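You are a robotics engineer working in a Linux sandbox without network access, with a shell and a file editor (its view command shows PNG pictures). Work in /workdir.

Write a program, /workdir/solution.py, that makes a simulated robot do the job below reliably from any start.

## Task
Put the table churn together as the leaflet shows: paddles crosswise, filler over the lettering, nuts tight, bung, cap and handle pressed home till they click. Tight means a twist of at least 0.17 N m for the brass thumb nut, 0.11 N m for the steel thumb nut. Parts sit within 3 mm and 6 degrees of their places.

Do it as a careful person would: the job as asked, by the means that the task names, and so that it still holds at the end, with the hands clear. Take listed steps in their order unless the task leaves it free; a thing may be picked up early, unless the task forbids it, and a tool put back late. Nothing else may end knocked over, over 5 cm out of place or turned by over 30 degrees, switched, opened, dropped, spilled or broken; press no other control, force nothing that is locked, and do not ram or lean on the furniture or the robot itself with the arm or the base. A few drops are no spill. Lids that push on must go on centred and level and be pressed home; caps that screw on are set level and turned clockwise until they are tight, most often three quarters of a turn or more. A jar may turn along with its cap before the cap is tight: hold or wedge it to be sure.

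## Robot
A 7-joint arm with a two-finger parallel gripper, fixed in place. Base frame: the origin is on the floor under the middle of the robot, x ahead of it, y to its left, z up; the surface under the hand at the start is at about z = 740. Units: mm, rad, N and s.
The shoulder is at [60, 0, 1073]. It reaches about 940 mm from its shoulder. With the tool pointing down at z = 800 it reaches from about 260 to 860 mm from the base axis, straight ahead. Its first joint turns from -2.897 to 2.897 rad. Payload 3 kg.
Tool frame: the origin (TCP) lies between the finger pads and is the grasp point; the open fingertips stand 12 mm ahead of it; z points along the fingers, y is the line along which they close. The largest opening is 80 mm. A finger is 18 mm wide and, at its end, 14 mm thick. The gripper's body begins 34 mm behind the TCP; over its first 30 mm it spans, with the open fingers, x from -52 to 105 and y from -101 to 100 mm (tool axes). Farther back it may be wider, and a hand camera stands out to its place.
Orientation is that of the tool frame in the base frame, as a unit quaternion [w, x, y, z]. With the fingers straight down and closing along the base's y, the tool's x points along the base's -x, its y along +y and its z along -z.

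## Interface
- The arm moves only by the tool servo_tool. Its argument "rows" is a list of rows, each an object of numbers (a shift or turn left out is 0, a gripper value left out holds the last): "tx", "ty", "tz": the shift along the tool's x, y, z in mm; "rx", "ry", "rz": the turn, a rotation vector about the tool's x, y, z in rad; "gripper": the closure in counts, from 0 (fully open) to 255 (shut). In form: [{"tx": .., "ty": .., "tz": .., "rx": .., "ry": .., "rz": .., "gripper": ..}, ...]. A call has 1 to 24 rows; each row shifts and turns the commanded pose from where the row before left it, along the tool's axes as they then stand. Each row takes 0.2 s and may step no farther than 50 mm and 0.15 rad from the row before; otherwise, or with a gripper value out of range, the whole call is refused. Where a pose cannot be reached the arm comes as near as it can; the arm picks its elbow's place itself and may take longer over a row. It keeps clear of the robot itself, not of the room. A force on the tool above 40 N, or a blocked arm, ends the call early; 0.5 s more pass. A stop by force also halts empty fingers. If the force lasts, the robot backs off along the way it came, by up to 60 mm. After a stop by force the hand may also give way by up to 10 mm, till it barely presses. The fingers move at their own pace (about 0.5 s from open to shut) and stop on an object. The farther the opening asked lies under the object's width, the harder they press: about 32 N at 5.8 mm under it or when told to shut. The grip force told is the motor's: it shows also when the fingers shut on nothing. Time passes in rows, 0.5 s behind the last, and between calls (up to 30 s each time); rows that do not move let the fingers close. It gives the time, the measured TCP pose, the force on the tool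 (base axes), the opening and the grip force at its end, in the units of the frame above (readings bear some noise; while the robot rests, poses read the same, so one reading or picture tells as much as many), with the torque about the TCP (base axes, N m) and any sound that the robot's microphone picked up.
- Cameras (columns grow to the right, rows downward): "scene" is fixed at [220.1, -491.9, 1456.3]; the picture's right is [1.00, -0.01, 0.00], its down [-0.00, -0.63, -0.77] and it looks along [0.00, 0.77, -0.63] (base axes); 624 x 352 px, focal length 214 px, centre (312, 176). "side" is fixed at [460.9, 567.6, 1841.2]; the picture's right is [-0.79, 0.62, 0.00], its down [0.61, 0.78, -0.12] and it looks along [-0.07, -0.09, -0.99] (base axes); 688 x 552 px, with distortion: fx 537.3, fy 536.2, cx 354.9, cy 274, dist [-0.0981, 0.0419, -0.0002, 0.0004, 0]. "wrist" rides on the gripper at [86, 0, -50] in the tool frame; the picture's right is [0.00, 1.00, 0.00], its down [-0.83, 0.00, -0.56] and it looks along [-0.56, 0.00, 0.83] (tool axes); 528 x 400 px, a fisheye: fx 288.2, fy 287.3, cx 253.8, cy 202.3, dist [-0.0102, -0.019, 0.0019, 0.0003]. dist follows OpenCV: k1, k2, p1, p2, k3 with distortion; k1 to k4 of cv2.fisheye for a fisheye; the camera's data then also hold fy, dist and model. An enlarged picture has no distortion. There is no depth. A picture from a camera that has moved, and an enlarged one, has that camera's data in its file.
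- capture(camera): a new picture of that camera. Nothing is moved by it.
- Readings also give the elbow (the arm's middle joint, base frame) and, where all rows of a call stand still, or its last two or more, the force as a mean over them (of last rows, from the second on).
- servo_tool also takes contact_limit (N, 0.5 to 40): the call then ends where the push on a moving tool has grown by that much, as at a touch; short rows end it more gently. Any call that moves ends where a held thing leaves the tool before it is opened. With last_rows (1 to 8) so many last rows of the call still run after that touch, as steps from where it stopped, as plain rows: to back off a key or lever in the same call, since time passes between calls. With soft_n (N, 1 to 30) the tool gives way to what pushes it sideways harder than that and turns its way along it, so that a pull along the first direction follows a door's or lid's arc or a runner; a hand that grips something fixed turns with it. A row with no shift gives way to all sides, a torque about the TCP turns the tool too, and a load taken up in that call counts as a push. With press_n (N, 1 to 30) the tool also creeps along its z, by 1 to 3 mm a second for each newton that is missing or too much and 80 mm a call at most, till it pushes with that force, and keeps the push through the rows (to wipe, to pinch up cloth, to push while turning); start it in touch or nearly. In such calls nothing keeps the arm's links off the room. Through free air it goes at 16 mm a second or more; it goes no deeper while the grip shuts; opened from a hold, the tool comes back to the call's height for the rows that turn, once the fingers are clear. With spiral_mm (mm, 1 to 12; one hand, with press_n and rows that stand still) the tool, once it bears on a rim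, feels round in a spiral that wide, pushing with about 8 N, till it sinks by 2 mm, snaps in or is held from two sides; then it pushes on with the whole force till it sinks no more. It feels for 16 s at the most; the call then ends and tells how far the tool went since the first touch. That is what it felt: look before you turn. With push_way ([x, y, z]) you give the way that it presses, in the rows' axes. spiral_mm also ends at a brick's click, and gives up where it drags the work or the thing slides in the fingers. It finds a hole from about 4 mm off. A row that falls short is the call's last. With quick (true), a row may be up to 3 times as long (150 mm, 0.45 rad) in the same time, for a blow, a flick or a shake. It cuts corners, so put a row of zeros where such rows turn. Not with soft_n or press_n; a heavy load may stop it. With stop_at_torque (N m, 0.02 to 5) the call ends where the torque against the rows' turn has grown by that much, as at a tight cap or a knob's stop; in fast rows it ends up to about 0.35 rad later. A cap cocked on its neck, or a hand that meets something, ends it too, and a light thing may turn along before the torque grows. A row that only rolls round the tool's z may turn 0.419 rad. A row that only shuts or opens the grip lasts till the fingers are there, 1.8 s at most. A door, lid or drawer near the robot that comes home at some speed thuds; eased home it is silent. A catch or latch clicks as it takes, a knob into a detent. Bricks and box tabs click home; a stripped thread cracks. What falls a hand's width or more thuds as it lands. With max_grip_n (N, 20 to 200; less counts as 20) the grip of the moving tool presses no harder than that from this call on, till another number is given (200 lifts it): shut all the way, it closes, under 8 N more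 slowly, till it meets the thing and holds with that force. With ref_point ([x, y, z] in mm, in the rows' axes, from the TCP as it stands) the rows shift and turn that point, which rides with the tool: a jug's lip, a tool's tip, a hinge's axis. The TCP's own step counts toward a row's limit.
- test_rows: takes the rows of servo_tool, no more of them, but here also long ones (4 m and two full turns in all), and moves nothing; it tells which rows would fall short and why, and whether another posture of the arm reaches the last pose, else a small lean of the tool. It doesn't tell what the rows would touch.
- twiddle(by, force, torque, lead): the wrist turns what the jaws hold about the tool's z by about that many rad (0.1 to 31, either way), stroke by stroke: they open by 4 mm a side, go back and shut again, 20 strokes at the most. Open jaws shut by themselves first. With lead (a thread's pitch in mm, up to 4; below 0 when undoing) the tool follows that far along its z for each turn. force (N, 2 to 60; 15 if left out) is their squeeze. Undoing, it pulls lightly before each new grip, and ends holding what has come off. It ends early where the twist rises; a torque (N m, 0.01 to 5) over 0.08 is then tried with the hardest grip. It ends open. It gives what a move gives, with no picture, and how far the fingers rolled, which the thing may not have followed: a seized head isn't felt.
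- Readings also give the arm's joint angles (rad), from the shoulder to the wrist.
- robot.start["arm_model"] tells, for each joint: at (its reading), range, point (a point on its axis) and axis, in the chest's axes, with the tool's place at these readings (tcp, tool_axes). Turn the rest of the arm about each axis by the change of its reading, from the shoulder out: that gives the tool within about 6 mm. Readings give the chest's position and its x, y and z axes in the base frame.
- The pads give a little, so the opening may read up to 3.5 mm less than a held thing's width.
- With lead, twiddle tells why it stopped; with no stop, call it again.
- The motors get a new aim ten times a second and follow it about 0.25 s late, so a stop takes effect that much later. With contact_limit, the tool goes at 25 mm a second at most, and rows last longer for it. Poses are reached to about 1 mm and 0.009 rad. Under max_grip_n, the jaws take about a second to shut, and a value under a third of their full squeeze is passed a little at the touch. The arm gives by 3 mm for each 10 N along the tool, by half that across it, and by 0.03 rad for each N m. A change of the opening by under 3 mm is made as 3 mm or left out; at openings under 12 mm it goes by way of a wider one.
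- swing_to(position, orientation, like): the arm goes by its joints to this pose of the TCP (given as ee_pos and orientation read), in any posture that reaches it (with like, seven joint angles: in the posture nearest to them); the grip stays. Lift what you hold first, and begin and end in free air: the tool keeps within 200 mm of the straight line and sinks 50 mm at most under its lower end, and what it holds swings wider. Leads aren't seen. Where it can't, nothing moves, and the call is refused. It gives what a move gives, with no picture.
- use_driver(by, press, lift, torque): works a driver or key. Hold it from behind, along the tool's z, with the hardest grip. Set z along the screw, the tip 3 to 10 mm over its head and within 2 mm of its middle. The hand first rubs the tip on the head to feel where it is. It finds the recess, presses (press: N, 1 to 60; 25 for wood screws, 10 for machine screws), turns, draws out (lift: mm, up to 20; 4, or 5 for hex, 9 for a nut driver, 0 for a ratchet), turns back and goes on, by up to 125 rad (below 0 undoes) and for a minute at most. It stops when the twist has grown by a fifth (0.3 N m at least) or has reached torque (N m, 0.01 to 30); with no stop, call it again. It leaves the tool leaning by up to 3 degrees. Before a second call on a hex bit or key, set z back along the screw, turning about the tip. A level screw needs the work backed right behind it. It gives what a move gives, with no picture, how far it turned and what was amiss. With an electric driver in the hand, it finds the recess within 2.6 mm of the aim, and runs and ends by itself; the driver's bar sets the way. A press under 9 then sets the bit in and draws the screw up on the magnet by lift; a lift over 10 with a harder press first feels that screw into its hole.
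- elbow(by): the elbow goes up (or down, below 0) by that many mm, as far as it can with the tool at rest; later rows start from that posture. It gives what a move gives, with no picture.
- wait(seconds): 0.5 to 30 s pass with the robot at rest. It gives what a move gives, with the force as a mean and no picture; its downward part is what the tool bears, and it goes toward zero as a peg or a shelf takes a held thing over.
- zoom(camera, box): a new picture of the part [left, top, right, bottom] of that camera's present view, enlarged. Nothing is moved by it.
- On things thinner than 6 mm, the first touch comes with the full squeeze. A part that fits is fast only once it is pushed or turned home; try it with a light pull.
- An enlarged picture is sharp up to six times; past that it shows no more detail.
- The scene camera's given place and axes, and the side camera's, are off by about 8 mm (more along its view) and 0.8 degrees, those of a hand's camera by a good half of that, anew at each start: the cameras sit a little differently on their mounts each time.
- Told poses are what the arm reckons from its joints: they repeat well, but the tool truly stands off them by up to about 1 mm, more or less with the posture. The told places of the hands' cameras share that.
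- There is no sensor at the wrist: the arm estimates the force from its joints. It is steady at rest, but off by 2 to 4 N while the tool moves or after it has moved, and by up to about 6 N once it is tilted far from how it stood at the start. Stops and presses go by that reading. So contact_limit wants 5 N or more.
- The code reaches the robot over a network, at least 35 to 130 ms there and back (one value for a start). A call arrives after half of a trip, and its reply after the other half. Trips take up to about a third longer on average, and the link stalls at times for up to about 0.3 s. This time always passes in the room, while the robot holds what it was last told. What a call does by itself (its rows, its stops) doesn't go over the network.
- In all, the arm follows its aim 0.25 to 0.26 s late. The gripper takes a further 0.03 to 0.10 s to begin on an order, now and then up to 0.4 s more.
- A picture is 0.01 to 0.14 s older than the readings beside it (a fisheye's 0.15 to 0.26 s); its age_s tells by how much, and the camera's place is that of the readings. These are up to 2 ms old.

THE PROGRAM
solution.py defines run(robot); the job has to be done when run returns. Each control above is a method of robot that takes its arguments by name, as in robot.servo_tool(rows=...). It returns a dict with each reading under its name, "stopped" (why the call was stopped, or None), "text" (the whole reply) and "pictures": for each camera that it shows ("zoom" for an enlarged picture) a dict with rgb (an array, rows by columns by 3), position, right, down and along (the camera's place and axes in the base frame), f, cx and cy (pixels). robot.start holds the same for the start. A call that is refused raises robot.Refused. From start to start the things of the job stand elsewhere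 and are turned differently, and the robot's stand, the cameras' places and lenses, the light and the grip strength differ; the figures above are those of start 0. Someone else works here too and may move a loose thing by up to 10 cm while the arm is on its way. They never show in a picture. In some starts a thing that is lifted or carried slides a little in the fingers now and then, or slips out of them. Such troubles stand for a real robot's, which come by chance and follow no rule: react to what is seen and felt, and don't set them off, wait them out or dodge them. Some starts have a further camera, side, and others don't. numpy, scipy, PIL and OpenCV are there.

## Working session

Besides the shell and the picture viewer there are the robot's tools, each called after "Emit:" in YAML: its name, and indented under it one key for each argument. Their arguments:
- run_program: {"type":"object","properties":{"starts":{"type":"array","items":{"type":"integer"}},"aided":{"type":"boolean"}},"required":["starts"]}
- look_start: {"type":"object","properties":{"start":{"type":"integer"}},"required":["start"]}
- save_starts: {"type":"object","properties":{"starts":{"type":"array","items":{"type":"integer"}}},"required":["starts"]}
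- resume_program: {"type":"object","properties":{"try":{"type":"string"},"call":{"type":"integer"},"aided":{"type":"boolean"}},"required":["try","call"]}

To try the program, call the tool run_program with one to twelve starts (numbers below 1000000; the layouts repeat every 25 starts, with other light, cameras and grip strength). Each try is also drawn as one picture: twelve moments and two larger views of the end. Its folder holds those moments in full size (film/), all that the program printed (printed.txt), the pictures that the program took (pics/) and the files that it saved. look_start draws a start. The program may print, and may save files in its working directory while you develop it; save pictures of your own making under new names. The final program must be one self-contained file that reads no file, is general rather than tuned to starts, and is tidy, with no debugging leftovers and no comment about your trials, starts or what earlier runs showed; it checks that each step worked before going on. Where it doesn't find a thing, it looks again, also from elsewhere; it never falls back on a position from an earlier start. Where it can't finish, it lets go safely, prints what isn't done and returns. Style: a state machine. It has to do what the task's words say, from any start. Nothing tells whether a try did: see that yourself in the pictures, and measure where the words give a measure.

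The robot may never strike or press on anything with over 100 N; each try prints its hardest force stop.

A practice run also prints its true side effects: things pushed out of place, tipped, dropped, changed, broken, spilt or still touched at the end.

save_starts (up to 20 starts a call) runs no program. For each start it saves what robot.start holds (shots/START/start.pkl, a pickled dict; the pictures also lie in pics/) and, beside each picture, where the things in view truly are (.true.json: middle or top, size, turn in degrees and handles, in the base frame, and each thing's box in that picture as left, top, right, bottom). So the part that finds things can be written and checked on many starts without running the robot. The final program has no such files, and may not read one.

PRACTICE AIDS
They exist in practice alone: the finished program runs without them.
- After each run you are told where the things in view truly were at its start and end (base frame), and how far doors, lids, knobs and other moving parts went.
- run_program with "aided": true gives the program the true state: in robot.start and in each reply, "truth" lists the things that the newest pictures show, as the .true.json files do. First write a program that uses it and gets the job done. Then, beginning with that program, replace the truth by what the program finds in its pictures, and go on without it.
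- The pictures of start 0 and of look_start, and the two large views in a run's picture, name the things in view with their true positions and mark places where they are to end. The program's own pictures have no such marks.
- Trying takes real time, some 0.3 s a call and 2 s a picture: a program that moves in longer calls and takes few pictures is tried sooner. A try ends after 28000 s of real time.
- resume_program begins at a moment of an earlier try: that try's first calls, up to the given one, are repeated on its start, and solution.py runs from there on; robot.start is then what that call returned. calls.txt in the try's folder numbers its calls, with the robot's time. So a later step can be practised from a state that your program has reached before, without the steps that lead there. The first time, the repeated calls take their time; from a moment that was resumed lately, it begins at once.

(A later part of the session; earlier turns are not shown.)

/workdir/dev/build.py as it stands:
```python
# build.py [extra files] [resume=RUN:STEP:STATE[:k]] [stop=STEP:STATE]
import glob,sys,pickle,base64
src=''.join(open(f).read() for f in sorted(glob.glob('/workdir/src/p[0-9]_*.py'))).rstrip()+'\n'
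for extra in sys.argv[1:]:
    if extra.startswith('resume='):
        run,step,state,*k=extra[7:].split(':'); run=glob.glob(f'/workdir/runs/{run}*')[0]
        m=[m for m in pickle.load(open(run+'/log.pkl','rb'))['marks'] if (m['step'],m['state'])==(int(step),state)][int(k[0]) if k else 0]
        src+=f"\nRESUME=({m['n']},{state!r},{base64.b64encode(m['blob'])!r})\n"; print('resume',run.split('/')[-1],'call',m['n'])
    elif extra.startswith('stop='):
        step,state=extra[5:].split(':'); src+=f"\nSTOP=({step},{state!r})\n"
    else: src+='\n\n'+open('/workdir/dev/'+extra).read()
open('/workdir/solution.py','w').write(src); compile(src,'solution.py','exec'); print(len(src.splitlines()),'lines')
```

```bash
cd /workdir; cat dev/lib.py | head -60; cat mont.py; cut -c1-190 runs/026_start6/log.txt | grep -v 'fit#' | head -150
```

```text
import glob,pickle,sys,time,json
for f in sorted(glob.glob('/workdir/src/p[0-9]_*.py')): exec(compile(open(f).read(),f,'exec'))
def draw(view,items,k=1.5,others=()):
    im=cv2.resize(np.uint8(view.image),None,fx=k,fy=k,interpolation=cv2.INTER_CUBIC)
    for sh,T in items:
        P,uv,n=view.edges(sh,T,others)
        if not len(P): continue
        off,st=view.nearest_edges(uv,n,3)
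        for p,o,s in zip(uv,off,st): cv2.circle(im,tuple(np.int32(((p+.5)*k-.5)*16)),int(16*1.3),(0,90,255) if abs(o)<1.5 and s>.3 else (255,0,255),-1,cv2.LINE_AA,4)
    return im
def save(name,ims,cols,sz=None):
    if sz: ims=[cv2.resize(i,(sz,int(sz*i.shape[0]/i.shape[1])),interpolation=cv2.INTER_AREA) for i in ims]
    ims=list(ims)
    while len(ims)%cols: ims.append(np.zeros_like(ims[0]))
    cv2.imwrite(name,np.vstack([np.hstack(ims[i:i+cols]) for i in range(0,len(ims),cols)])[...,::-1])
def label(im,t): cv2.putText(im,t,(4,22),0,.7,(0,0,0),4); cv2.putText(im,t,(4,22),0,.7,(255,255,0),1); return im
NOM=pose((86,0,-50),squared_up(np.array([[0,1,0],[-.8269,0,-.5624],[-.5624,0,.8269]]).T))
def axes_of(pic):
    u,_,vt=np.linalg.svd(np.array([pic['right'],pic['down'],pic['along']],float).T); return u@vt
def oldviews(run,mount):
    L=pickle.load(open(f'/workdir/runs/{run}/log.pkl','rb'))
    return [View(e['pic'],pose(e['p'],axes_of(e['pic'])@NOM[:3,:3].T),e['w'],mount) for e in L]
def newviews(run):
    D=pickle.load(open(f'/workdir/runs/{run}/log.pkl','rb')); mount=D['mount'].copy()
    V=[View(e['pic'],e['tool'],e['w'],mount) for e in D['log']]
    for v,e in zip(V,D['log']): v.tag=e['tag']; v.truth=e.get('truth',[])
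    return V
def truths(V):
    T={}
    for v in V:
        for t in v.truth: T[(t['name'],tuple(t['centre']))]=t
    return list(T.values())
def tframe(t): return standing((*t['centre'][:2],740),np.radians(t['yaw']))
import sys
from PIL import Image, ImageDraw
out=sys.argv[1]; cols=int(sys.argv[2]); sz=int(sys.argv[3]); fs=sys.argv[4:]
rows=(len(fs)+cols-1)//cols
o=Image.new('RGB',(cols*sz,rows*sz))
for i,f in enumerate(fs):
    im=Image.open(f).convert('RGB'); k=sz/max(im.size); im=im.resize((int(im.size[0]*k),int(im.size[1]*k)),Image.LANCZOS)
    ImageDraw.Draw(im).text((3,3),f.split('/')[-1][:-4],fill=(255,255,0))
    o.paste(im,((i%cols)*sz,(i//cols)*sz))
o.save(out)
== survey [spindle] call 0 t=0 wall=0
   #1 servo_tool  [0] p=[0.7, 429.5, 1093.5] F=[0.1, -0.1, 0.2] M=[0.0, 0.02, -0.01] w=80.0  
   #3 swing_to {'q': [1.937, 0.148, -0.028, 1.957, -0.569, 1.218, -1.119]}  p=[-44.6, 560.5, 1052.2] F=[0.3, 0.5, 1.4] M=[0.04, 0.03, -0.14] w=80.0  
   patch#50 A=84 [337. 580.] ('churn spindle', 40) [ 0.08  0.16 -0.45] steel nut=0.13/t0.0 cap=0.10/t0.0 brass nut=0.09/t0.0 0.2s
== study_crock [spindle] call 66 t=133 wall=144
   calib 0.6 [ 88.32  -0.27 -54.06] [ 0.0016 -0.0109 -0.0044] [425.1 476.6 739.9] [np.float64(0.08474074074074074), None]
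== pick [spindle] call 76 t=158 wall=164
   #77 servo_tool  [194] p=[448.8, 480.9, 968.2] F=[0.6, 1.7, 2.5] M=[-0.24, 0.01, 0.18] w=19.4  
   #83 servo_tool  [255] p=[313.3, 611.9, 872.5] F=[0.3, -0.1, 4.1] M=[0.1, -0.11, 0.03] w=9.8  
== mount [spindle] call 84 t=178 wall=181
   held True [  -0.77   -0.   -127.63] yaw -90.1 tilt 0.1 rot [-0.002  0.001  0.001] moved [ 0.08  0.04 -0.21]
   proud [0.1 0.4 0.3]
   #96 servo_tool  [194] p=[424.9, 478.3, 875.7] F=[-1.0, 1.1, 3.3] M=[-0.15, -0.28, -0.07] w=19.0  
== secure [spindle] call 97 t=203 wall=213
== check [spindle] call 97 t=203 wall=213
   churn True
   check [ 0.1  1.2 -0. ] 3.8 0.27
== pick [first paddle] call 102 t=211 wall=221
   #103 servo_tool  [150] p=[470.4, 466.0, 1076.6] F=[0.8, -1.1, 2.2] M=[-0.03, 0.03, -0.1] w=33.0  
   #109 servo_tool  [255] p=[199.5, 458.7, 761.6] F=[-0.4, 2.6, 0.3] M=[-0.3, -0.11, 0.06] w=22.6  
== mount [first paddle] call 110 t=228 wall=234
   held True [ 2.500e-01 -1.000e-02 -2.176e+01] yaw 0.3 tilt 0.3 rot [-0.003  0.002 -0.001] moved [-0.2  -0.39  0.32]
   proud [ 2.4 -2.2 78.5]
   #123 servo_tool  [150] p=[426.7, 481.5, 869.5] F=[-0.5, 0.9, 2.1] M=[-0.13, -0.1, 0.02] w=32.6  
== secure [first paddle] call 124 t=262 wall=276
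== check [first paddle] call 124 t=262 wall=276
   churn True
   check [ 0.1 -4.7  1. ] 3.8 0.61
== pick [collar] call 129 t=269 wall=283
   #130 servo_tool  [144] p=[416.1, 450.3, 997.7] F=[-1.7, 2.3, 0.8] M=[-0.22, -0.17, 0.09] w=35.6  
   #136 servo_tool  [255] p=[289.8, 390.0, 756.4] F=[-0.7, 2.2, 2.4] M=[-0.23, -0.23, 0.12] w=25.0  
== mount [collar] call 137 t=284 wall=294
   held True [ -0.02  -0.07 -15.9 ] yaw -60.3 tilt 1.9 rot [-0.007  0.033 -0.   ] moved [0.25 0.14 0.38]
   proud [-0.6  0.5 60.5]
   #150 servo_tool  [144] p=[426.3, 485.3, 869.7] F=[0.2, 0.7, 0.8] M=[-0.21, -0.02, -0.02] w=35.0  
== secure [collar] call 151 t=315 wall=336
== check [collar] call 151 t=315 wall=336
   churn False
   check [-1.1 -4.3  0.3] 4.0 0.53
== pick [second paddle] call 155 t=321 wall=342
   #156 servo_tool  [150] p=[425.7, 481.1, 932.0] F=[-2.4, 0.8, 1.6] M=[-0.1, -0.34, 0.06] w=32.0  
   #162 servo_tool  [255] p=[69.2, 647.0, 761.7] F=[-0.1, 1.4, 1.2] M=[-0.2, -0.04, 0.01] w=22.6  
== mount [second paddle] call 163 t=337 wall=354
   held True [ -0.23  -0.12 -21.89] yaw 180.0 tilt 0.3 rot [-0.003  0.003  0.   ] moved [-0.26 -0.45  0.16]
   #174 servo_tool {'contact_limit': 7.0}  p=[427.2, 483.5, 883.5] F=[0.2, 1.0, 3.0] M=[-0.1, 0.0, 0.04] w=22.6  stopped in row 20: TOUCH
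   #175 servo_tool {'press_n': 8.0, 'spiral_mm': 4.0, 'push_way': [0.0033008780335569265, 0.005011333014581878, 0.999981995210726]}  p=[427.6, 483.6, 865.8] F=[1.5, 2.3, 1.4] M=[-0.31, 0.01,
   proud [-0.1 -0.9 36.3]
   #176 servo_tool  [150] p=[427.6, 483.7, 865.8] F=[1.5, 2.3, 0.9] M=[-0.31, 0.02, -0.01] w=32.6  
== secure [second paddle] call 177 t=371 wall=401
== check [second paddle] call 177 t=371 wall=401
   churn True
   check [-1.6 -4.   1.2] 4.0 0.68
== pick [lid] call 182 t=379 wall=408
   #183 servo_tool  [143] p=[460.8, 475.0, 1037.0] F=[-1.8, -0.9, 3.0] M=[0.08, -0.12, -0.06] w=35.6  
   #189 servo_tool  [255] p=[740.5, 262.1, 762.0] F=[-0.5, 0.8, 2.1] M=[-0.11, -0.11, 0.04] w=25.8  
== mount [lid] call 190 t=395 wall=421
   held True [ 30.3   -0.2  -22.15] yaw 0.0 tilt 0.5 rot [ 0.003 -0.002  0.   ] moved [-0.49 -0.19  0.46]
   #200 servo_tool {'contact_limit': 7.0}  p=[397.1, 465.1, 913.8] F=[-0.2, 0.5, -0.2] M=[-0.11, -0.17, -0.04] w=25.8  stopped in row 16: TOUCH
   #201 servo_tool {'press_n': 8.0, 'spiral_mm': 4.0, 'push_way': [0.006344536343485594, -0.010947827696803216, 0.9999199427590728]}  p=[396.1, 465.3, 913.3] F=[0.0, 0.7, 5.7] M=[0.02, -0.2,
   #202 servo_tool {'contact_limit': 7.0}  p=[396.5, 464.8, 911.9] F=[-1.1, -0.3, 1.8] M=[-0.03, -0.08, -0.01] w=25.9  stopped in row 6: TOUCH
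   #203 servo_tool {'press_n': 8.0, 'spiral_mm': 4.0, 'push_way': [0.013472293847918993, -0.015563097907996627, 0.9997881211946769]}  p=[394.2, 461.5, 904.6] F=[0.0, 0.6, 9.1] M=[0.13, -0.39
   #204 servo_tool {'contact_limit': 7.0}  p=[394.1, 461.9, 903.8] F=[-0.5, 0.0, 0.5] M=[-0.01, -0.25, -0.02] w=25.9  stopped in row 6: TOUCH
   #205 servo_tool {'press_n': 8.0, 'spiral_mm': 4.0, 'push_way': [0.03203152791267471, -0.018234069171153236, 0.9993205191233896]}  p=[391.9, 460.4, 904.1] F=[1.3, 0.6, 9.6] M=[0.11, -0.17,
   #206 servo_tool {'contact_limit': 7.0}  p=[392.3, 461.1, 903.9] F=[0.9, 2.1, 2.9] M=[-0.22, -0.06, 0.13] w=25.9  stopped in row 7: TOUCH
   #207 servo_tool {'press_n': 8.0, 'spiral_mm': 4.0, 'push_way': [0.027770799323796145, -0.017013192781153562, 0.999469526286974]}  p=[391.3, 459.5, 904.2] F=[-0.6, -0.9, 7.3] M=[0.28, -0.2
lid: the part does not go on
== recover [lid] call 207 t=488 wall=625
   #208 wait {'seconds': 1.5}  p=[391.3, 459.4, 904.2] F=[-0.7, -0.9, 7.2] M=[0.28, -0.28, 0.02] w=25.9  
== mount [lid] call 212 t=500 wall=646
   held True [ 33.01  -0.07 -14.87] yaw -0.1 tilt 12.7 rot [-0.013 -0.22   0.002] moved [-2.71  0.13 -7.28]
   #222 servo_tool {'contact_limit': 7.0}  p=[397.9, 465.3, 912.8] F=[-0.6, 1.7, -0.8] M=[-0.23, -0.08, 0.08] w=25.9  stopped in row 15: TOUCH
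   #223 servo_tool {'press_n': 8.0, 'spiral_mm': 4.0, 'push_way': [-0.21761465209966674, 0.00041416110867127653, 0.9760346774895432]}  p=[397.2, 464.9, 912.8] F=[0.2, 2.1, 6.8] M=[-0.05, -0.
   #224 servo_tool {'contact_limit': 7.0}  p=[397.9, 465.5, 912.8] F=[-1.8, -1.7, 0.7] M=[0.18, -0.19, 0.11] w=25.9  stopped in row 6: TOUCH
   #225 servo_tool {'press_n': 8.0, 'spiral_mm': 4.0, 'push_way': [-0.2104968654888019, -0.004132718621414587, 0.9775857968772795]}  p=[396.8, 463.4, 912.7] F=[0.4, 1.5, 4.9] M=[-0.02, -0.1,
   #226 servo_tool {'contact_limit': 7.0}  p=[396.7, 463.2, 912.8] F=[1.4, 1.1, 1.0] M=[-0.13, 0.07, -0.01] w=25.9  stopped in row 4: TOUCH
   #227 servo_tool {'press_n': 8.0, 'spiral_mm': 4.0, 'push_way': [-0.2140540346094891, 0.0034413639152409276, 0.9768157591285073]}  p=[395.3, 462.1, 912.6] F=[0.1, 1.6, 6.5] M=[0.06, -0.08,
   #228 servo_tool {'contact_limit': 7.0}  p=[395.6, 463.4, 912.9] F=[0.5, 1.5, -0.4] M=[-0.19, -0.04, 0.01] w=25.9  stopped in row 5: TOUCH
   #229 servo_tool {'press_n': 8.0, 'spiral_mm': 4.0, 'push_way': [-0.21110432580163982, -0.0022344802731031482, 0.9774609816896755]}  p=[395.8, 462.6, 913.1] F=[-0.6, 2.6, 4.7] M=[-0.12, -0
lid: the part does not go on
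== recover [lid] call 229 t=592 wall=849
   #230 wait {'seconds': 1.5}  p=[395.7, 462.5, 913.1] F=[-0.6, 2.7, 5.0] M=[-0.13, -0.27, 0.09] w=25.9  
== mount [lid] call 234 t=603 wall=868
lid: the seat is out of reach
== recover [lid] call 234 t=603 wall=868
   #235 wait {'seconds': 1.5}  p=[418.0, 490.5, 1126.6] F=[-1.6, 0.4, -1.4] M=[-0.12, -0.24, 0.08] w=25.9  
   held True [ 32.82  -0.05 -14.16] yaw 0.1 tilt 14.6 rot [-0.    -0.032 -0.003] moved [ 0.19  0.02 -0.72]
   #243 servo_tool {'contact_limit': 5}  p=[730.0, 181.7, 762.2] F=[-0.3, 0.6, -0.2] M=[-0.04, -0.12, 0.25] w=25.9  stopped in row 14: TOUCH
   #245 servo_tool  [143] p=[730.3, 181.4, 763.0] F=[-2.4, 0.1, 1.4] M=[0.02, -0.3, 0.18] w=34.9  
== pick [lid] call 247 t=629 wall=898
   #248 servo_tool  [143] p=[734.7, 185.5, 817.0] F=[0.3, 0.6, 0.5] M=[-0.13, 0.02, 0.0] w=34.9  
   #254 servo_tool  [255] p=[728.5, 180.6, 761.1] F=[1.3, -0.2, 3.2] M=[-0.13, -0.03, 0.14] w=25.9  
== mount [lid] call 255 t=641 wall=909
   held True [ 30.03  -0.06 -22.95] yaw -0.0 tilt 2.6 rot [-0.003  0.044  0.002] moved [0.07 0.46 1.95]
   #265 servo_tool {'contact_limit': 7.0}  p=[395.9, 464.4, 913.4] F=[0.1, 0.8, 2.2] M=[-0.1, -0.04, -0.06] w=25.9  stopped in row 18: TOUCH
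   #266 servo_tool {'press_n': 8.0, 'spiral_mm': 4.0, 'push_way': [0.04901954901054762, -9.401447822964676e-05, 0.9987978148634888]}  p=[395.3, 464.4, 912.8] F=[-1.3, 0.9, 7.8] M=[0.01, -0.2
   #267 servo_tool {'contact_limit': 7.0}  p=[395.2, 464.4, 909.2] F=[-1.0, -1.1, 1.6] M=[0.03, -0.08, 0.07] w=25.9  stopped in row 9: TOUCH
   #268 servo_tool {'press_n': 8.0, 'spiral_mm': 4.0, 'push_way': [0.05331500076441218, -0.0011391240136335162, 0.9985770942145494]}  p=[390.4, 465.4, 888.8] F=[0.3, 0.0, 1.3] M=[-0.06, 0.01
   #269 servo_tool {'contact_limit': 7.0}  p=[390.6, 465.4, 888.8] F=[-1.0, 0.7, -0.3] M=[-0.13, -0.14, 0.08] w=25.9  stopped in row 5: TOUCH
   #270 servo_tool {'press_n': 8.0, 'spiral_mm': 4.0, 'push_way': [0.008157200594341754, 0.009871032638801397, 0.9999180080352124]}  p=[395.5, 464.6, 860.4] F=[1.2, 0.0, 0.6] M=[-0.13, 0.09,
   proud [-1.5 -0.  -2. ]
   #271 servo_tool  [143] p=[395.6, 464.6, 860.6] F=[0.9, -0.9, 2.8] M=[-0.01, -0.01, 0.03] w=34.9  
== secure [lid] call 272 t=706 wall=1017
== check [lid] call 272 t=706 wall=1017
   churn True
   check [ 0. -0.  0.] 0.0 0.64
== pick [first brass nut] call 279 t=721 wall=1029
   #280 servo_tool  [156] p=[481.8, 516.2, 1180.9] F=[0.1, 1.4, 2.4] M=[-0.22, -0.05, -0.15] w=31.0  
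   #286 servo_tool  [255] p=[280.7, 536.5, 755.8] F=[-2.0, -0.4, 1.6] M=[-0.03, -0.41, 0.16] w=21.8  
== mount [first brass nut] call 287 t=739 wall=1042
   held True [ -0.11  -0.09 -15.8 ] yaw -105.0 tilt 0.2 rot [-0.004 -0.005  0.   ] moved [0.07 0.09 0.3 ]
   #298 servo_tool {'contact_limit': 7.0}  p=[496.8, 507.9, 883.0] F=[-2.4, -0.4, 1.6] M=[-0.16, -0.27, 0.08] w=21.8  stopped in row 7: TOUCH
   #299 servo_tool {'press_n': 8.0, 'spiral_mm': 4.0, 'push_way': [0.003514635976982737, 0.002768076057042782, 0.9999899924943705]}  p=[496.5, 506.7, 873.8] F=[0.0, 0.2, 3.4] M=[-0.06, -0.04
   proud [-0.5 -1.1  6.2]
   #300 servo_tool  [156] p=[496.5, 506.7, 873.8] F=[0.2, -0.3, 3.1] M=[-0.09, -0.04, 0.13] w=31.7  
== secure [first brass nut] call 301 t=764 wall=1075
   #302 servo_tool  [153] p=[496.3, 506.6, 908.7] F=[0.0, 0.7, 1.6] M=[-0.06, -0.05, -0.17] w=31.7  
   #305 servo_tool {'contact_limit': 5}  p=[497.5, 507.5, 873.9] F=[-0.4, 1.2, 3.7] M=[-0.13, -0.07, 0.1] w=31.8  stopped in row 9: TOUCH
   #307 servo_tool  [255, 153] p=[496.2, 507.5, 875.0] F=[2.0, 0.8, 2.1] M=[-0.09, 0.13, -0.02] w=32.2  
   #308 servo_tool  [255, 153] p=[497.4, 507.2, 874.9] F=[-0.3, -0.3, 2.3] M=[-0.07, -0.09, 0.07] w=32.0  
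   #309 servo_tool  [255, 153] p=[497.0, 507.8, 875.6] F=[-0.4, -0.5, 2.3] M=[0.04, -0.14, 0.03] w=31.7  
   #310 servo_tool  [255, 153] p=[497.0, 507.9, 876.0] F=[1.4, 0.1, 2.6] M=[-0.08, 0.06, 0.03] w=31.7  
   #311 servo_tool  [255, 153] p=[497.4, 507.6, 874.4] F=[-1.3, 0.3, 1.0] M=[-0.13, -0.15, 0.07] w=31.8  
   #312 servo_tool  [255, 153] p=[497.1, 507.4, 874.7] F=[0.1, -1.2, 3.0] M=[0.12, -0.02, -0.04] w=32.2  
   #313 servo_tool  [255, 153] p=[496.6, 507.6, 875.0] F=[-0.4, -0.4, 3.8] M=[0.0, -0.06, 0.04] w=32.2  
   #314 servo_tool  [255, 153] p=[497.3, 507.9, 875.3] F=[-1.2, -0.5, 3.0] M=[-0.01, -0.09, -0.02] w=31.9  
   #315 servo_tool  [255, 153] p=[497.0, 507.9, 875.4] F=[-1.1, 1.8, 3.7] M=[-0.17, -0.12, 0.05] w=32.5  
   #316 servo_tool  [255, 153] p=[496.9, 507.8, 875.6] F=[-0.8, 0.9, 2.5] M=[-0.21, -0.2, -0.03] w=31.7  
   #317 servo_tool  [255, 153] p=[496.7, 507.3, 874.3] F=[-1.2, 0.1, 3.6] M=[-0.08, -0.18, 0.0] w=32.0  
   #318 servo_tool  [255, 153] p=[496.8, 508.3, 875.4] F=[-0.9, 1.2, 1.7] M=[-0.23, -0.13, 0.05] w=31.9  
   #319 servo_tool  [255, 153] p=[497.7, 507.4, 875.0] F=[-1.5, 1.2, 2.8] M=[-0.21, -0.22, 0.09] w=31.8  
   #320 servo_tool  [255, 153] p=[496.8, 507.6, 874.8] F=[-1.5, 0.6, 3.3] M=[-0.1, -0.3, -0.02] w=31.4  
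   #321 servo_tool  [255, 153] p=[497.0, 507.7, 875.0] F=[-0.4, 0.9, 0.8] M=[-0.1, -0.13, 0.01] w=32.4  
   #322 servo_tool  [255, 153] p=[497.3, 507.6, 875.1] F=[0.4, 0.4, 3.1] M=[-0.08, -0.07, -0.05] w=31.6  
== check [first brass nut] call 323 t=850 wall=1190
   churn True
   check [-1.7  1.8  0.9] 0.2 0.59
== pick [second brass nut] call 328 t=857 wall=1197
   #329 servo_tool  [156] p=[484.4, 476.5, 983.6] F=[-1.8, 0.3, 1.0] M=[-0.06, -0.17, -0.07] w=31.6  
   #335 servo_tool  [255] p=[247.1, 652.9, 755.7] F=[0.2, 1.4, 2.6] M=[-0.19, -0.07, 0.03] w=21.8  
== mount [second brass nut] call 336 t=872 wall=1209
   held True [ -0.05  -0.04 -15.81] yaw -89.8 tilt 0.3 rot [-0.002  0.001 -0.   ] moved [0.33 0.53 0.06]
   #346 servo_tool {'contact_limit': 7.0}  p=[353.6, 444.2, 873.7] F=[-1.7, -1.6, 0.5] M=[0.13, -0.19, 0.1] w=21.8  stopped in row 16: TOUCH
   proud [-0.5  0.6  6.2]
   #347 servo_tool  [156] p=[353.7, 444.0, 874.7] F=[0.1, -1.4, 2.1] M=[0.1, -0.14, 0.0] w=31.0  
== secure [second brass nut] call 348 t=894 wall=1236
   #349 servo_tool  [153] p=[353.9, 444.2, 909.7] F=[-1.2, -0.7, 2.9] M=[0.07, -0.17, -0.06] w=31.0  
   #352 servo_tool {'contact_limit': 5}  p=[354.3, 443.6, 874.2] F=[0.0, -0.2, 1.0] M=[-0.07, -0.06, 0.13] w=31.0  stopped in row 8: TOUCH
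   #354 servo_tool  [255, 153] p=[353.9, 443.8, 875.3] F=[-2.5, -0.2, 3.0] M=[-0.04, -0.37, -0.03] w=32.2  
   #355 servo_tool  [255, 153] p=[354.4, 443.4, 875.3] F=[-1.4, 1.1, 2.5] M=[-0.2, -0.23, 0.03] w=32.2  
   #356 servo_tool  [255, 153] p=[354.2, 443.5, 876.0] F=[-1.6, 0.0, 1.9] M=[-0.06, -0.28, 0.0] w=31.8  
```

```bash
cd /workdir; cut -c1-330 runs/026_start6/log.txt | grep -v '\[255, 15' | sed -n '/== secure \[second brass nut\]/,$p' | cut -c1-260 | head -120; ls runs/026_start6 | head -20 | tr '\n' ' '
```

```text
== secure [second brass nut] call 348 t=894 wall=1236
   #349 servo_tool  [153] p=[353.9, 444.2, 909.7] F=[-1.2, -0.7, 2.9] M=[0.07, -0.17, -0.06] w=31.0  
   #352 servo_tool {'contact_limit': 5}  p=[354.3, 443.6, 874.2] F=[0.0, -0.2, 1.0] M=[-0.07, -0.06, 0.13] w=31.0  stopped in row 8: TOUCH
   #377 twiddle {'by': 2.0, 'force': 25.0, 'torque': 0.1955, 'lead': 0.05}  p=[354.3, 443.7, 874.8] F=[1.0, 0.1, 2.6] M=[-0.07, -0.05, 0.05] w=34.6 {'fingers rolled': 0.489, 'strokes': 2} the twist at the wrist rose to the torque asked for
   #379 twiddle {'by': 2.0, 'force': 25.0, 'torque': 0.2465, 'lead': 0.05}  p=[354.7, 442.7, 875.3] F=[-1.0, 0.6, 1.2] M=[-0.03, -0.18, -0.03] w=34.6 {'fingers rolled': 0.035, 'strokes': 2} the twist at the wrist rose to the torque asked for
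   #381 servo_tool  [153] p=[354.3, 443.0, 904.7] F=[0.8, 0.7, 2.5] M=[-0.05, 0.0, -0.09] w=31.6  
   #386 servo_tool {'contact_limit': 5}  p=[498.8, 505.3, 875.1] F=[-1.4, 0.7, 3.4] M=[-0.06, -0.21, 0.08] w=31.6  stopped in row 8: TOUCH
   #393 twiddle {'by': 2.0, 'force': 25.0, 'torque': 0.1955, 'lead': 0.05}  p=[497.7, 506.8, 875.2] F=[0.2, 1.8, 2.6] M=[-0.15, 0.02, 0.01] w=34.6 {'fingers rolled': 1.588, 'strokes': 3} the twist at the wrist rose to the torque asked for
   #395 twiddle {'by': 2.0, 'force': 25.0, 'torque': 0.2465, 'lead': 0.05}  p=[498.2, 505.8, 876.2] F=[0.2, 1.7, 0.5] M=[-0.16, -0.04, 0.04] w=34.6 {'fingers rolled': 0.192, 'strokes': 2} the twist at the wrist rose to the torque asked for
== check [second brass nut] call 396 t=1115 wall=1553
   fit#399 lid 0.65 [426.1 475.3 839.6] yaw 23.3 tilt 0.1 (0.4s)
   churn True
   fit#399 brass nut 0.62 [354.99 443.99 851.63] yaw -66.7 tilt 0.3 (0.3s)
   check [-0.   0.   0.6] 0.2 0.62
== pick [bung] call 402 t=1124 wall=1561
   #403 servo_tool  [134] p=[386.6, 434.6, 982.9] F=[0.1, -0.7, 2.0] M=[0.05, -0.07, 0.01] w=37.4  
   fit#406 bung 0.65 [373.06 282.84 739.63] yaw -0.0 tilt 0.0 (0.1s)
   #409 servo_tool  [255] p=[373.3, 283.2, 763.5] F=[0.5, -0.5, 3.6] M=[0.07, -0.05, 0.16] w=27.5  
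== mount [bung] call 410 t=1141 wall=1574
   fit#418 bung 0.66 [470.38 445.62 865.88] yaw 38.3 tilt 0.3 (0.1s)
   held True [ -0.62  -0.19 -23.62] yaw -60.3 tilt 0.3 rot [0.008 0.003 0.   ] moved [ 0.21 -0.26 -0.15]
   fit#415 lid 0.56 [426.05 475.06 840.17] yaw 23.2 tilt 0.1 (0.3s)
   #423 servo_tool {'contact_limit': 7.0}  p=[440.6, 442.0, 870.0] F=[0.1, 0.8, 4.2] M=[-0.09, -0.03, -0.03] w=27.5  stopped in row 9: TOUCH
   #424 servo_tool {'press_n': 8.0, 'spiral_mm': 4.0, 'push_way': [0.006058008629465457, -0.005218838568655598, 0.9999680316167308]}  p=[441.0, 439.3, 868.1] F=[0.2, -2.9, 4.2] M=[-0.28, 0.07, -0.01] w=27.5 {'the tool went since the first touch': [0.2, -2.8, -
   proud [ 0.6 -1.8  4.2]
   #425 servo_tool  [134] p=[441.0, 439.2, 868.2] F=[1.4, 1.8, 1.7] M=[-0.19, 0.06, 0.01] w=37.4  
== secure [bung] call 426 t=1171 wall=1647
   #428 servo_tool  [255] p=[440.1, 440.5, 905.3] F=[-0.6, 0.3, 2.5] M=[0.0, -0.08, -0.07] w=0.0  
   #430 servo_tool {'contact_limit': 5}  p=[440.3, 440.6, 881.8] F=[-1.1, 1.5, 4.0] M=[-0.19, -0.2, 0.18] w=0.0  stopped in row 7: TOUCH
   #431 servo_tool {'press_n': 12.0}  p=[440.5, 440.3, 881.4] F=[-2.4, -0.9, 11.7] M=[-0.35, -0.12, 0.15] w=0.0  
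   #432 servo_tool {'press_n': 18.0}  p=[440.6, 439.8, 876.3] F=[-3.8, -5.8, 17.0] M=[-0.16, -0.19, 0.15] w=0.0 {'heard': 'snap'} 
   #433 servo_tool {'press_n': 24.0}  p=[440.6, 439.9, 876.2] F=[-5.2, -7.7, 23.6] M=[-0.19, -0.17, 0.15] w=0.0  
== check [bung] call 434 t=1188 wall=1679
   fit#437 lid 0.42 [427.5  473.09 840.38] yaw 21.4 tilt 0.1 (0.3s)
   churn True
   fit#437 bung 0.57 [441.35 439.03 839.7 ] yaw 36.5 tilt 1.1 (0.2s)
   check [ 0.3  0.6 -0.6] 0.8 0.57
== pick [pinion] call 440 t=1196 wall=1687
   #441 servo_tool  [159] p=[475.1, 426.4, 981.9] F=[-1.0, 0.8, 1.8] M=[-0.14, -0.2, 0.02] w=30.0  
   fit#445 pinion 0.62 [ 87.77 536.47 739.69] yaw -3.5 tilt 0.0 (0.2s)
   #448 servo_tool  [255] p=[87.8, 536.3, 762.0] F=[-0.1, -0.9, 2.5] M=[0.11, -0.05, -0.02] w=19.6  
== mount [pinion] call 449 t=1213 wall=1702
   fit#456 pinion 0.62 [449.57 504.69 917.8 ] yaw 19.7 tilt 0.5 (0.1s)
   held True [ -0.44  -0.09 -22.29] yaw -122.0 tilt 0.1 rot [-0.005 -0.     0.029] moved [ 0.64  0.09 -0.01]
   fit#454 lid 0.59 [427.88 472.85 839.79] yaw 21.4 tilt 0.1 (0.4s)
   fit#454 spindle 0.70 [428.04 473.33 747.83] yaw 32.0 tilt 0.2 (0.8s)
   #462 servo_tool {'contact_limit': 7.0}  p=[427.8, 473.6, 884.4] F=[0.4, 1.4, 2.5] M=[-0.14, -0.01, 0.11] w=19.6  stopped in row 23: TOUCH
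   proud [-0.3  0.4  0.6]
   #463 servo_tool  [159] p=[427.7, 473.6, 884.3] F=[0.7, 1.6, 1.8] M=[-0.15, -0.01, 0.11] w=29.6  
== secure [pinion] call 464 t=1244 wall=1759
== check [pinion] call 464 t=1244 wall=1759
   fit#467 lid 0.60 [427.94 473.06 840.22] yaw 21.5 tilt 0.2 (0.3s)
   churn True
   fit#467 pinion 0.65 [427.72 473.66 861.85] yaw 31.0 tilt 0.4 (0.3s)
   check [-0.8  0.3 -0.1] 1.2 0.65
== pick [cap] call 469 t=1252 wall=1767
   #470 servo_tool  [169] p=[459.4, 487.8, 996.7] F=[-1.9, 0.4, 2.5] M=[-0.04, -0.23, 0.0] w=26.6  
   fit#473 cap 0.69 [193.33 556.84 740.1 ] yaw 0.0 tilt 0.0 (0.1s)
   #476 servo_tool  [255] p=[193.5, 557.9, 755.8] F=[-2.0, 0.7, 4.0] M=[-0.09, -0.35, 0.09] w=17.2  
== mount [cap] call 477 t=1268 wall=1780
   fit#482 cap 0.75 [457.82 466.38 919.17] yaw -28.0 tilt 0.1 (0.1s)
   held True [ -0.93  -0.16 -15.73] yaw -105.1 tilt 0.0 rot [-0.002 -0.003 -0.   ] moved [-0.03 -0.45 -0.36]
   fit#480 lid 0.62 [427.6  472.8  839.87] yaw 21.4 tilt 0.2 (0.4s)
   fit#480 spindle 0.66 [427.4  474.1  748.16] yaw 34.8 tilt 0.4 (0.9s)
   #487 servo_tool {'contact_limit': 7.0}  p=[427.9, 474.6, 905.6] F=[-3.2, 0.3, 3.6] M=[0.05, -0.38, -0.04] w=17.2  stopped in row 18: TOUCH
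   proud [0.4 0.6 1.7]
   #488 servo_tool  [169] p=[427.1, 473.8, 905.3] F=[-1.5, 0.2, 1.3] M=[0.01, -0.21, -0.1] w=27.1  
== secure [cap] call 489 t=1290 wall=1814
   #491 servo_tool  [255] p=[427.1, 473.5, 946.6] F=[-0.7, 1.2, 0.8] M=[-0.08, -0.08, -0.11] w=0.0  
   #493 servo_tool {'contact_limit': 5}  p=[428.0, 473.6, 919.0] F=[1.3, 1.5, 4.4] M=[-0.2, 0.11, 0.14] w=0.0  stopped in row 17: TOUCH
   #494 servo_tool {'press_n': 12.0}  p=[428.2, 474.0, 918.7] F=[0.1, 0.3, 12.2] M=[-0.05, -0.04, 0.1] w=0.0  
   #495 servo_tool {'press_n': 18.0}  p=[428.6, 474.6, 917.8] F=[-0.8, 0.7, 17.2] M=[-0.15, -0.1, 0.13] w=0.0 {'heard': 'snap'} 
   #496 servo_tool {'press_n': 24.0}  p=[429.0, 475.6, 917.8] F=[-2.1, -1.9, 23.3] M=[-0.12, -0.1, 0.08] w=0.0  
== check [cap] call 497 t=1309 wall=1847
   fit#500 lid 0.53 [427.67 473.51 839.46] yaw 21.7 tilt 0.2 (0.3s)
   churn True
   fit#500 cap 0.56 [427.33 473.29 888.65] yaw -27.8 tilt 0.2 (0.2s)
   check [-0.2 -0.5  0.9] 0.1 0.56
== pick [wheel] call 502 t=1316 wall=1854
   #503 servo_tool  [163] p=[445.7, 449.1, 1015.6] F=[-0.5, 1.7, 1.3] M=[-0.21, -0.1, 0.06] w=29.0  
   fit#507 wheel 0.61 [544.2  332.48 740.19] yaw -18.5 tilt 0.0 (0.3s)
   #510 servo_tool  [255] p=[543.7, 333.0, 762.8] F=[-1.7, -0.6, 3.0] M=[0.09, -0.22, 0.06] w=18.2  
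== mount [wheel] call 511 t=1336 wall=1872
   fit#517 wheel 0.67 [427.22 541.82 907.61] yaw -33.9 tilt 2.9 (0.1s)
   held True [ -0.03  -0.07 -26.29] yaw 0.1 tilt 2.5 rot [-0.006  0.044  0.001] moved [0.69 0.4  3.68]
   fit#514 lid 0.58 [427.67 473.25 840.14] yaw 21.6 tilt 0.2 (0.3s)
   #523 servo_tool {'contact_limit': 7.0}  p=[409.3, 516.6, 888.7] F=[-0.3, -0.4, 2.9] M=[0.09, -0.05, 0.0] w=18.1  stopped in row 15: TOUCH
   proud [-0.5 -0.1  0.2]
   #524 servo_tool  [163] p=[409.3, 516.6, 888.7] F=[-0.2, 0.0, 2.5] M=[0.08, -0.07, -0.01] w=29.2  
== secure [wheel] call 525 t=1363 wall=1932
== check [wheel] call 525 t=1363 wall=1932
   fit#528 lid 0.59 [427.38 473.23 840.55] yaw 21.4 tilt 0.1 (0.3s)
   churn True
   fit#528 wheel 0.57 [410.45 515.84 862.53] yaw -34.3 tilt 0.1 (0.2s)
   check [-0.2 -0.2 -0.1] 0.2 0.57
== pick [steel nut] call 530 t=1371 wall=1940
   #531 servo_tool  [161] p=[349.9, 494.0, 1052.5] F=[-0.2, 0.6, 2.3] M=[-0.1, 0.02, 0.08] w=29.2  
   fit#534 steel nut 0.63 [436.29 272.74 740.31] yaw 0.0 tilt 0.0 (0.1s)
   #537 servo_tool  [255] p=[435.8, 273.3, 754.8] F=[-0.7, 0.6, 2.7] M=[-0.09, -0.04, 0.04] w=19.8  
== mount [steel nut] call 538 t=1386 wall=1954
   fit#544 steel nut 0.70 [434.65 533.36 910.84] yaw 66.4 tilt 0.3 (0.1s)
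   held True [ -0.29  -0.11 -14.76] yaw -59.7 tilt 0.1 rot [-0.002 -0.    -0.   ] moved [0.08 0.61 0.27]
   fit#542 lid 0.65 [427.84 472.84 839.64] yaw 21.5 tilt 0.1 (0.3s)
   #549 servo_tool {'contact_limit': 7.0}  p=[410.5, 515.8, 903.6] F=[0.0, 0.9, 4.1] M=[-0.14, -0.12, 0.02] w=19.8  stopped in row 12: TOUCH
   proud [-0.2 -0.   7.5]
   #550 servo_tool  [161] p=[410.5, 515.8, 903.6] F=[-0.3, 0.8, 3.8] M=[-0.13, -0.15, 0.01] w=29.8  
== secure [steel nut] call 551 t=1408 wall=1992
   #552 servo_tool  [158] p=[410.6, 515.6, 933.7] F=[0.4, -0.5, 1.5] M=[0.01, 0.01, -0.13] w=29.8  
   #593 twiddle {'by': 1.2000000000000002, 'force': 25.0, 'torque': 0.1265, 'lead': 0.05}  p=[410.0, 516.7, 898.6] F=[-1.4, -0.1, 3.1] M=[0.05, -0.1, 0.03] w=31.9 {'fingers rolled': 0.035, 'strokes': 2} the twist at the wrist rose to the torque asked for
   #595 twiddle {'by': 1.2000000000000002, 'force': 25.0, 'torque': 0.1595, 'lead': 0.05}  p=[410.8, 515.0, 897.8] F=[-0.2, -0.4, 2.8] M=[0.09, 0.01, -0.04] w=31.9 {'fingers rolled': 0.035, 'strokes': 2} the twist at the wrist rose to the torque asked for
== check [steel nut] call 596 t=1605 wall=2444
   fit#600 lid 0.20 [428.53 477.69 839.33] yaw 21.6 tilt 0.1 (0.3s)
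   churn False
   fit#600 steel nut 0.52 [406.33 517.16 883.24] yaw 66.4 tilt 0.8 (0.3s)
   check [-4.7  1.5  1.9] 0.8 0.52
== restage [handle] call 602 t=1614 wall=2453
   #603 servo_tool  [159] p=[438.6, 531.0, 1009.9] F=[0.3, 0.6, 2.7] M=[-0.02, 0.04, -0.05] w=31.9  
   fit#606 handle 0.67 [514.96 112.6  747.45] yaw -6.9 tilt 85.3 (0.2s)
   #609 servo_tool  [255] p=[549.2, 108.9, 757.3] F=[-1.2, 0.9, 3.7] M=[-0.11, -0.12, 0.2] w=19.4  
   fit#613 handle 0.86 [636.96 168.75 772.35] yaw -95.2 tilt 8.0 (0.1s)
calls.txt f0005_other.jpg f0076_crock.jpg f0080_spindle.jpg f0087_crock.jpg f0089_spindle.jpg f0090_crock.jpg f0100_crock.jpg f0100_spindle.jpg f0102_crock.jpg f0102_spindle.jpg f0106_paddle.jpg f0113_crock.jpg f0113_spindle.jpg f0115_paddle.jpg f0116_crock.jpg f0116_spindle.jpg f0127_crock.jpg f0127_paddle.jpg f0129_crock.jpg 
```

```bash
cd /workdir/dev; python3 build.py dbg.py stop=0:next_step
```

```text
1903 lines
```

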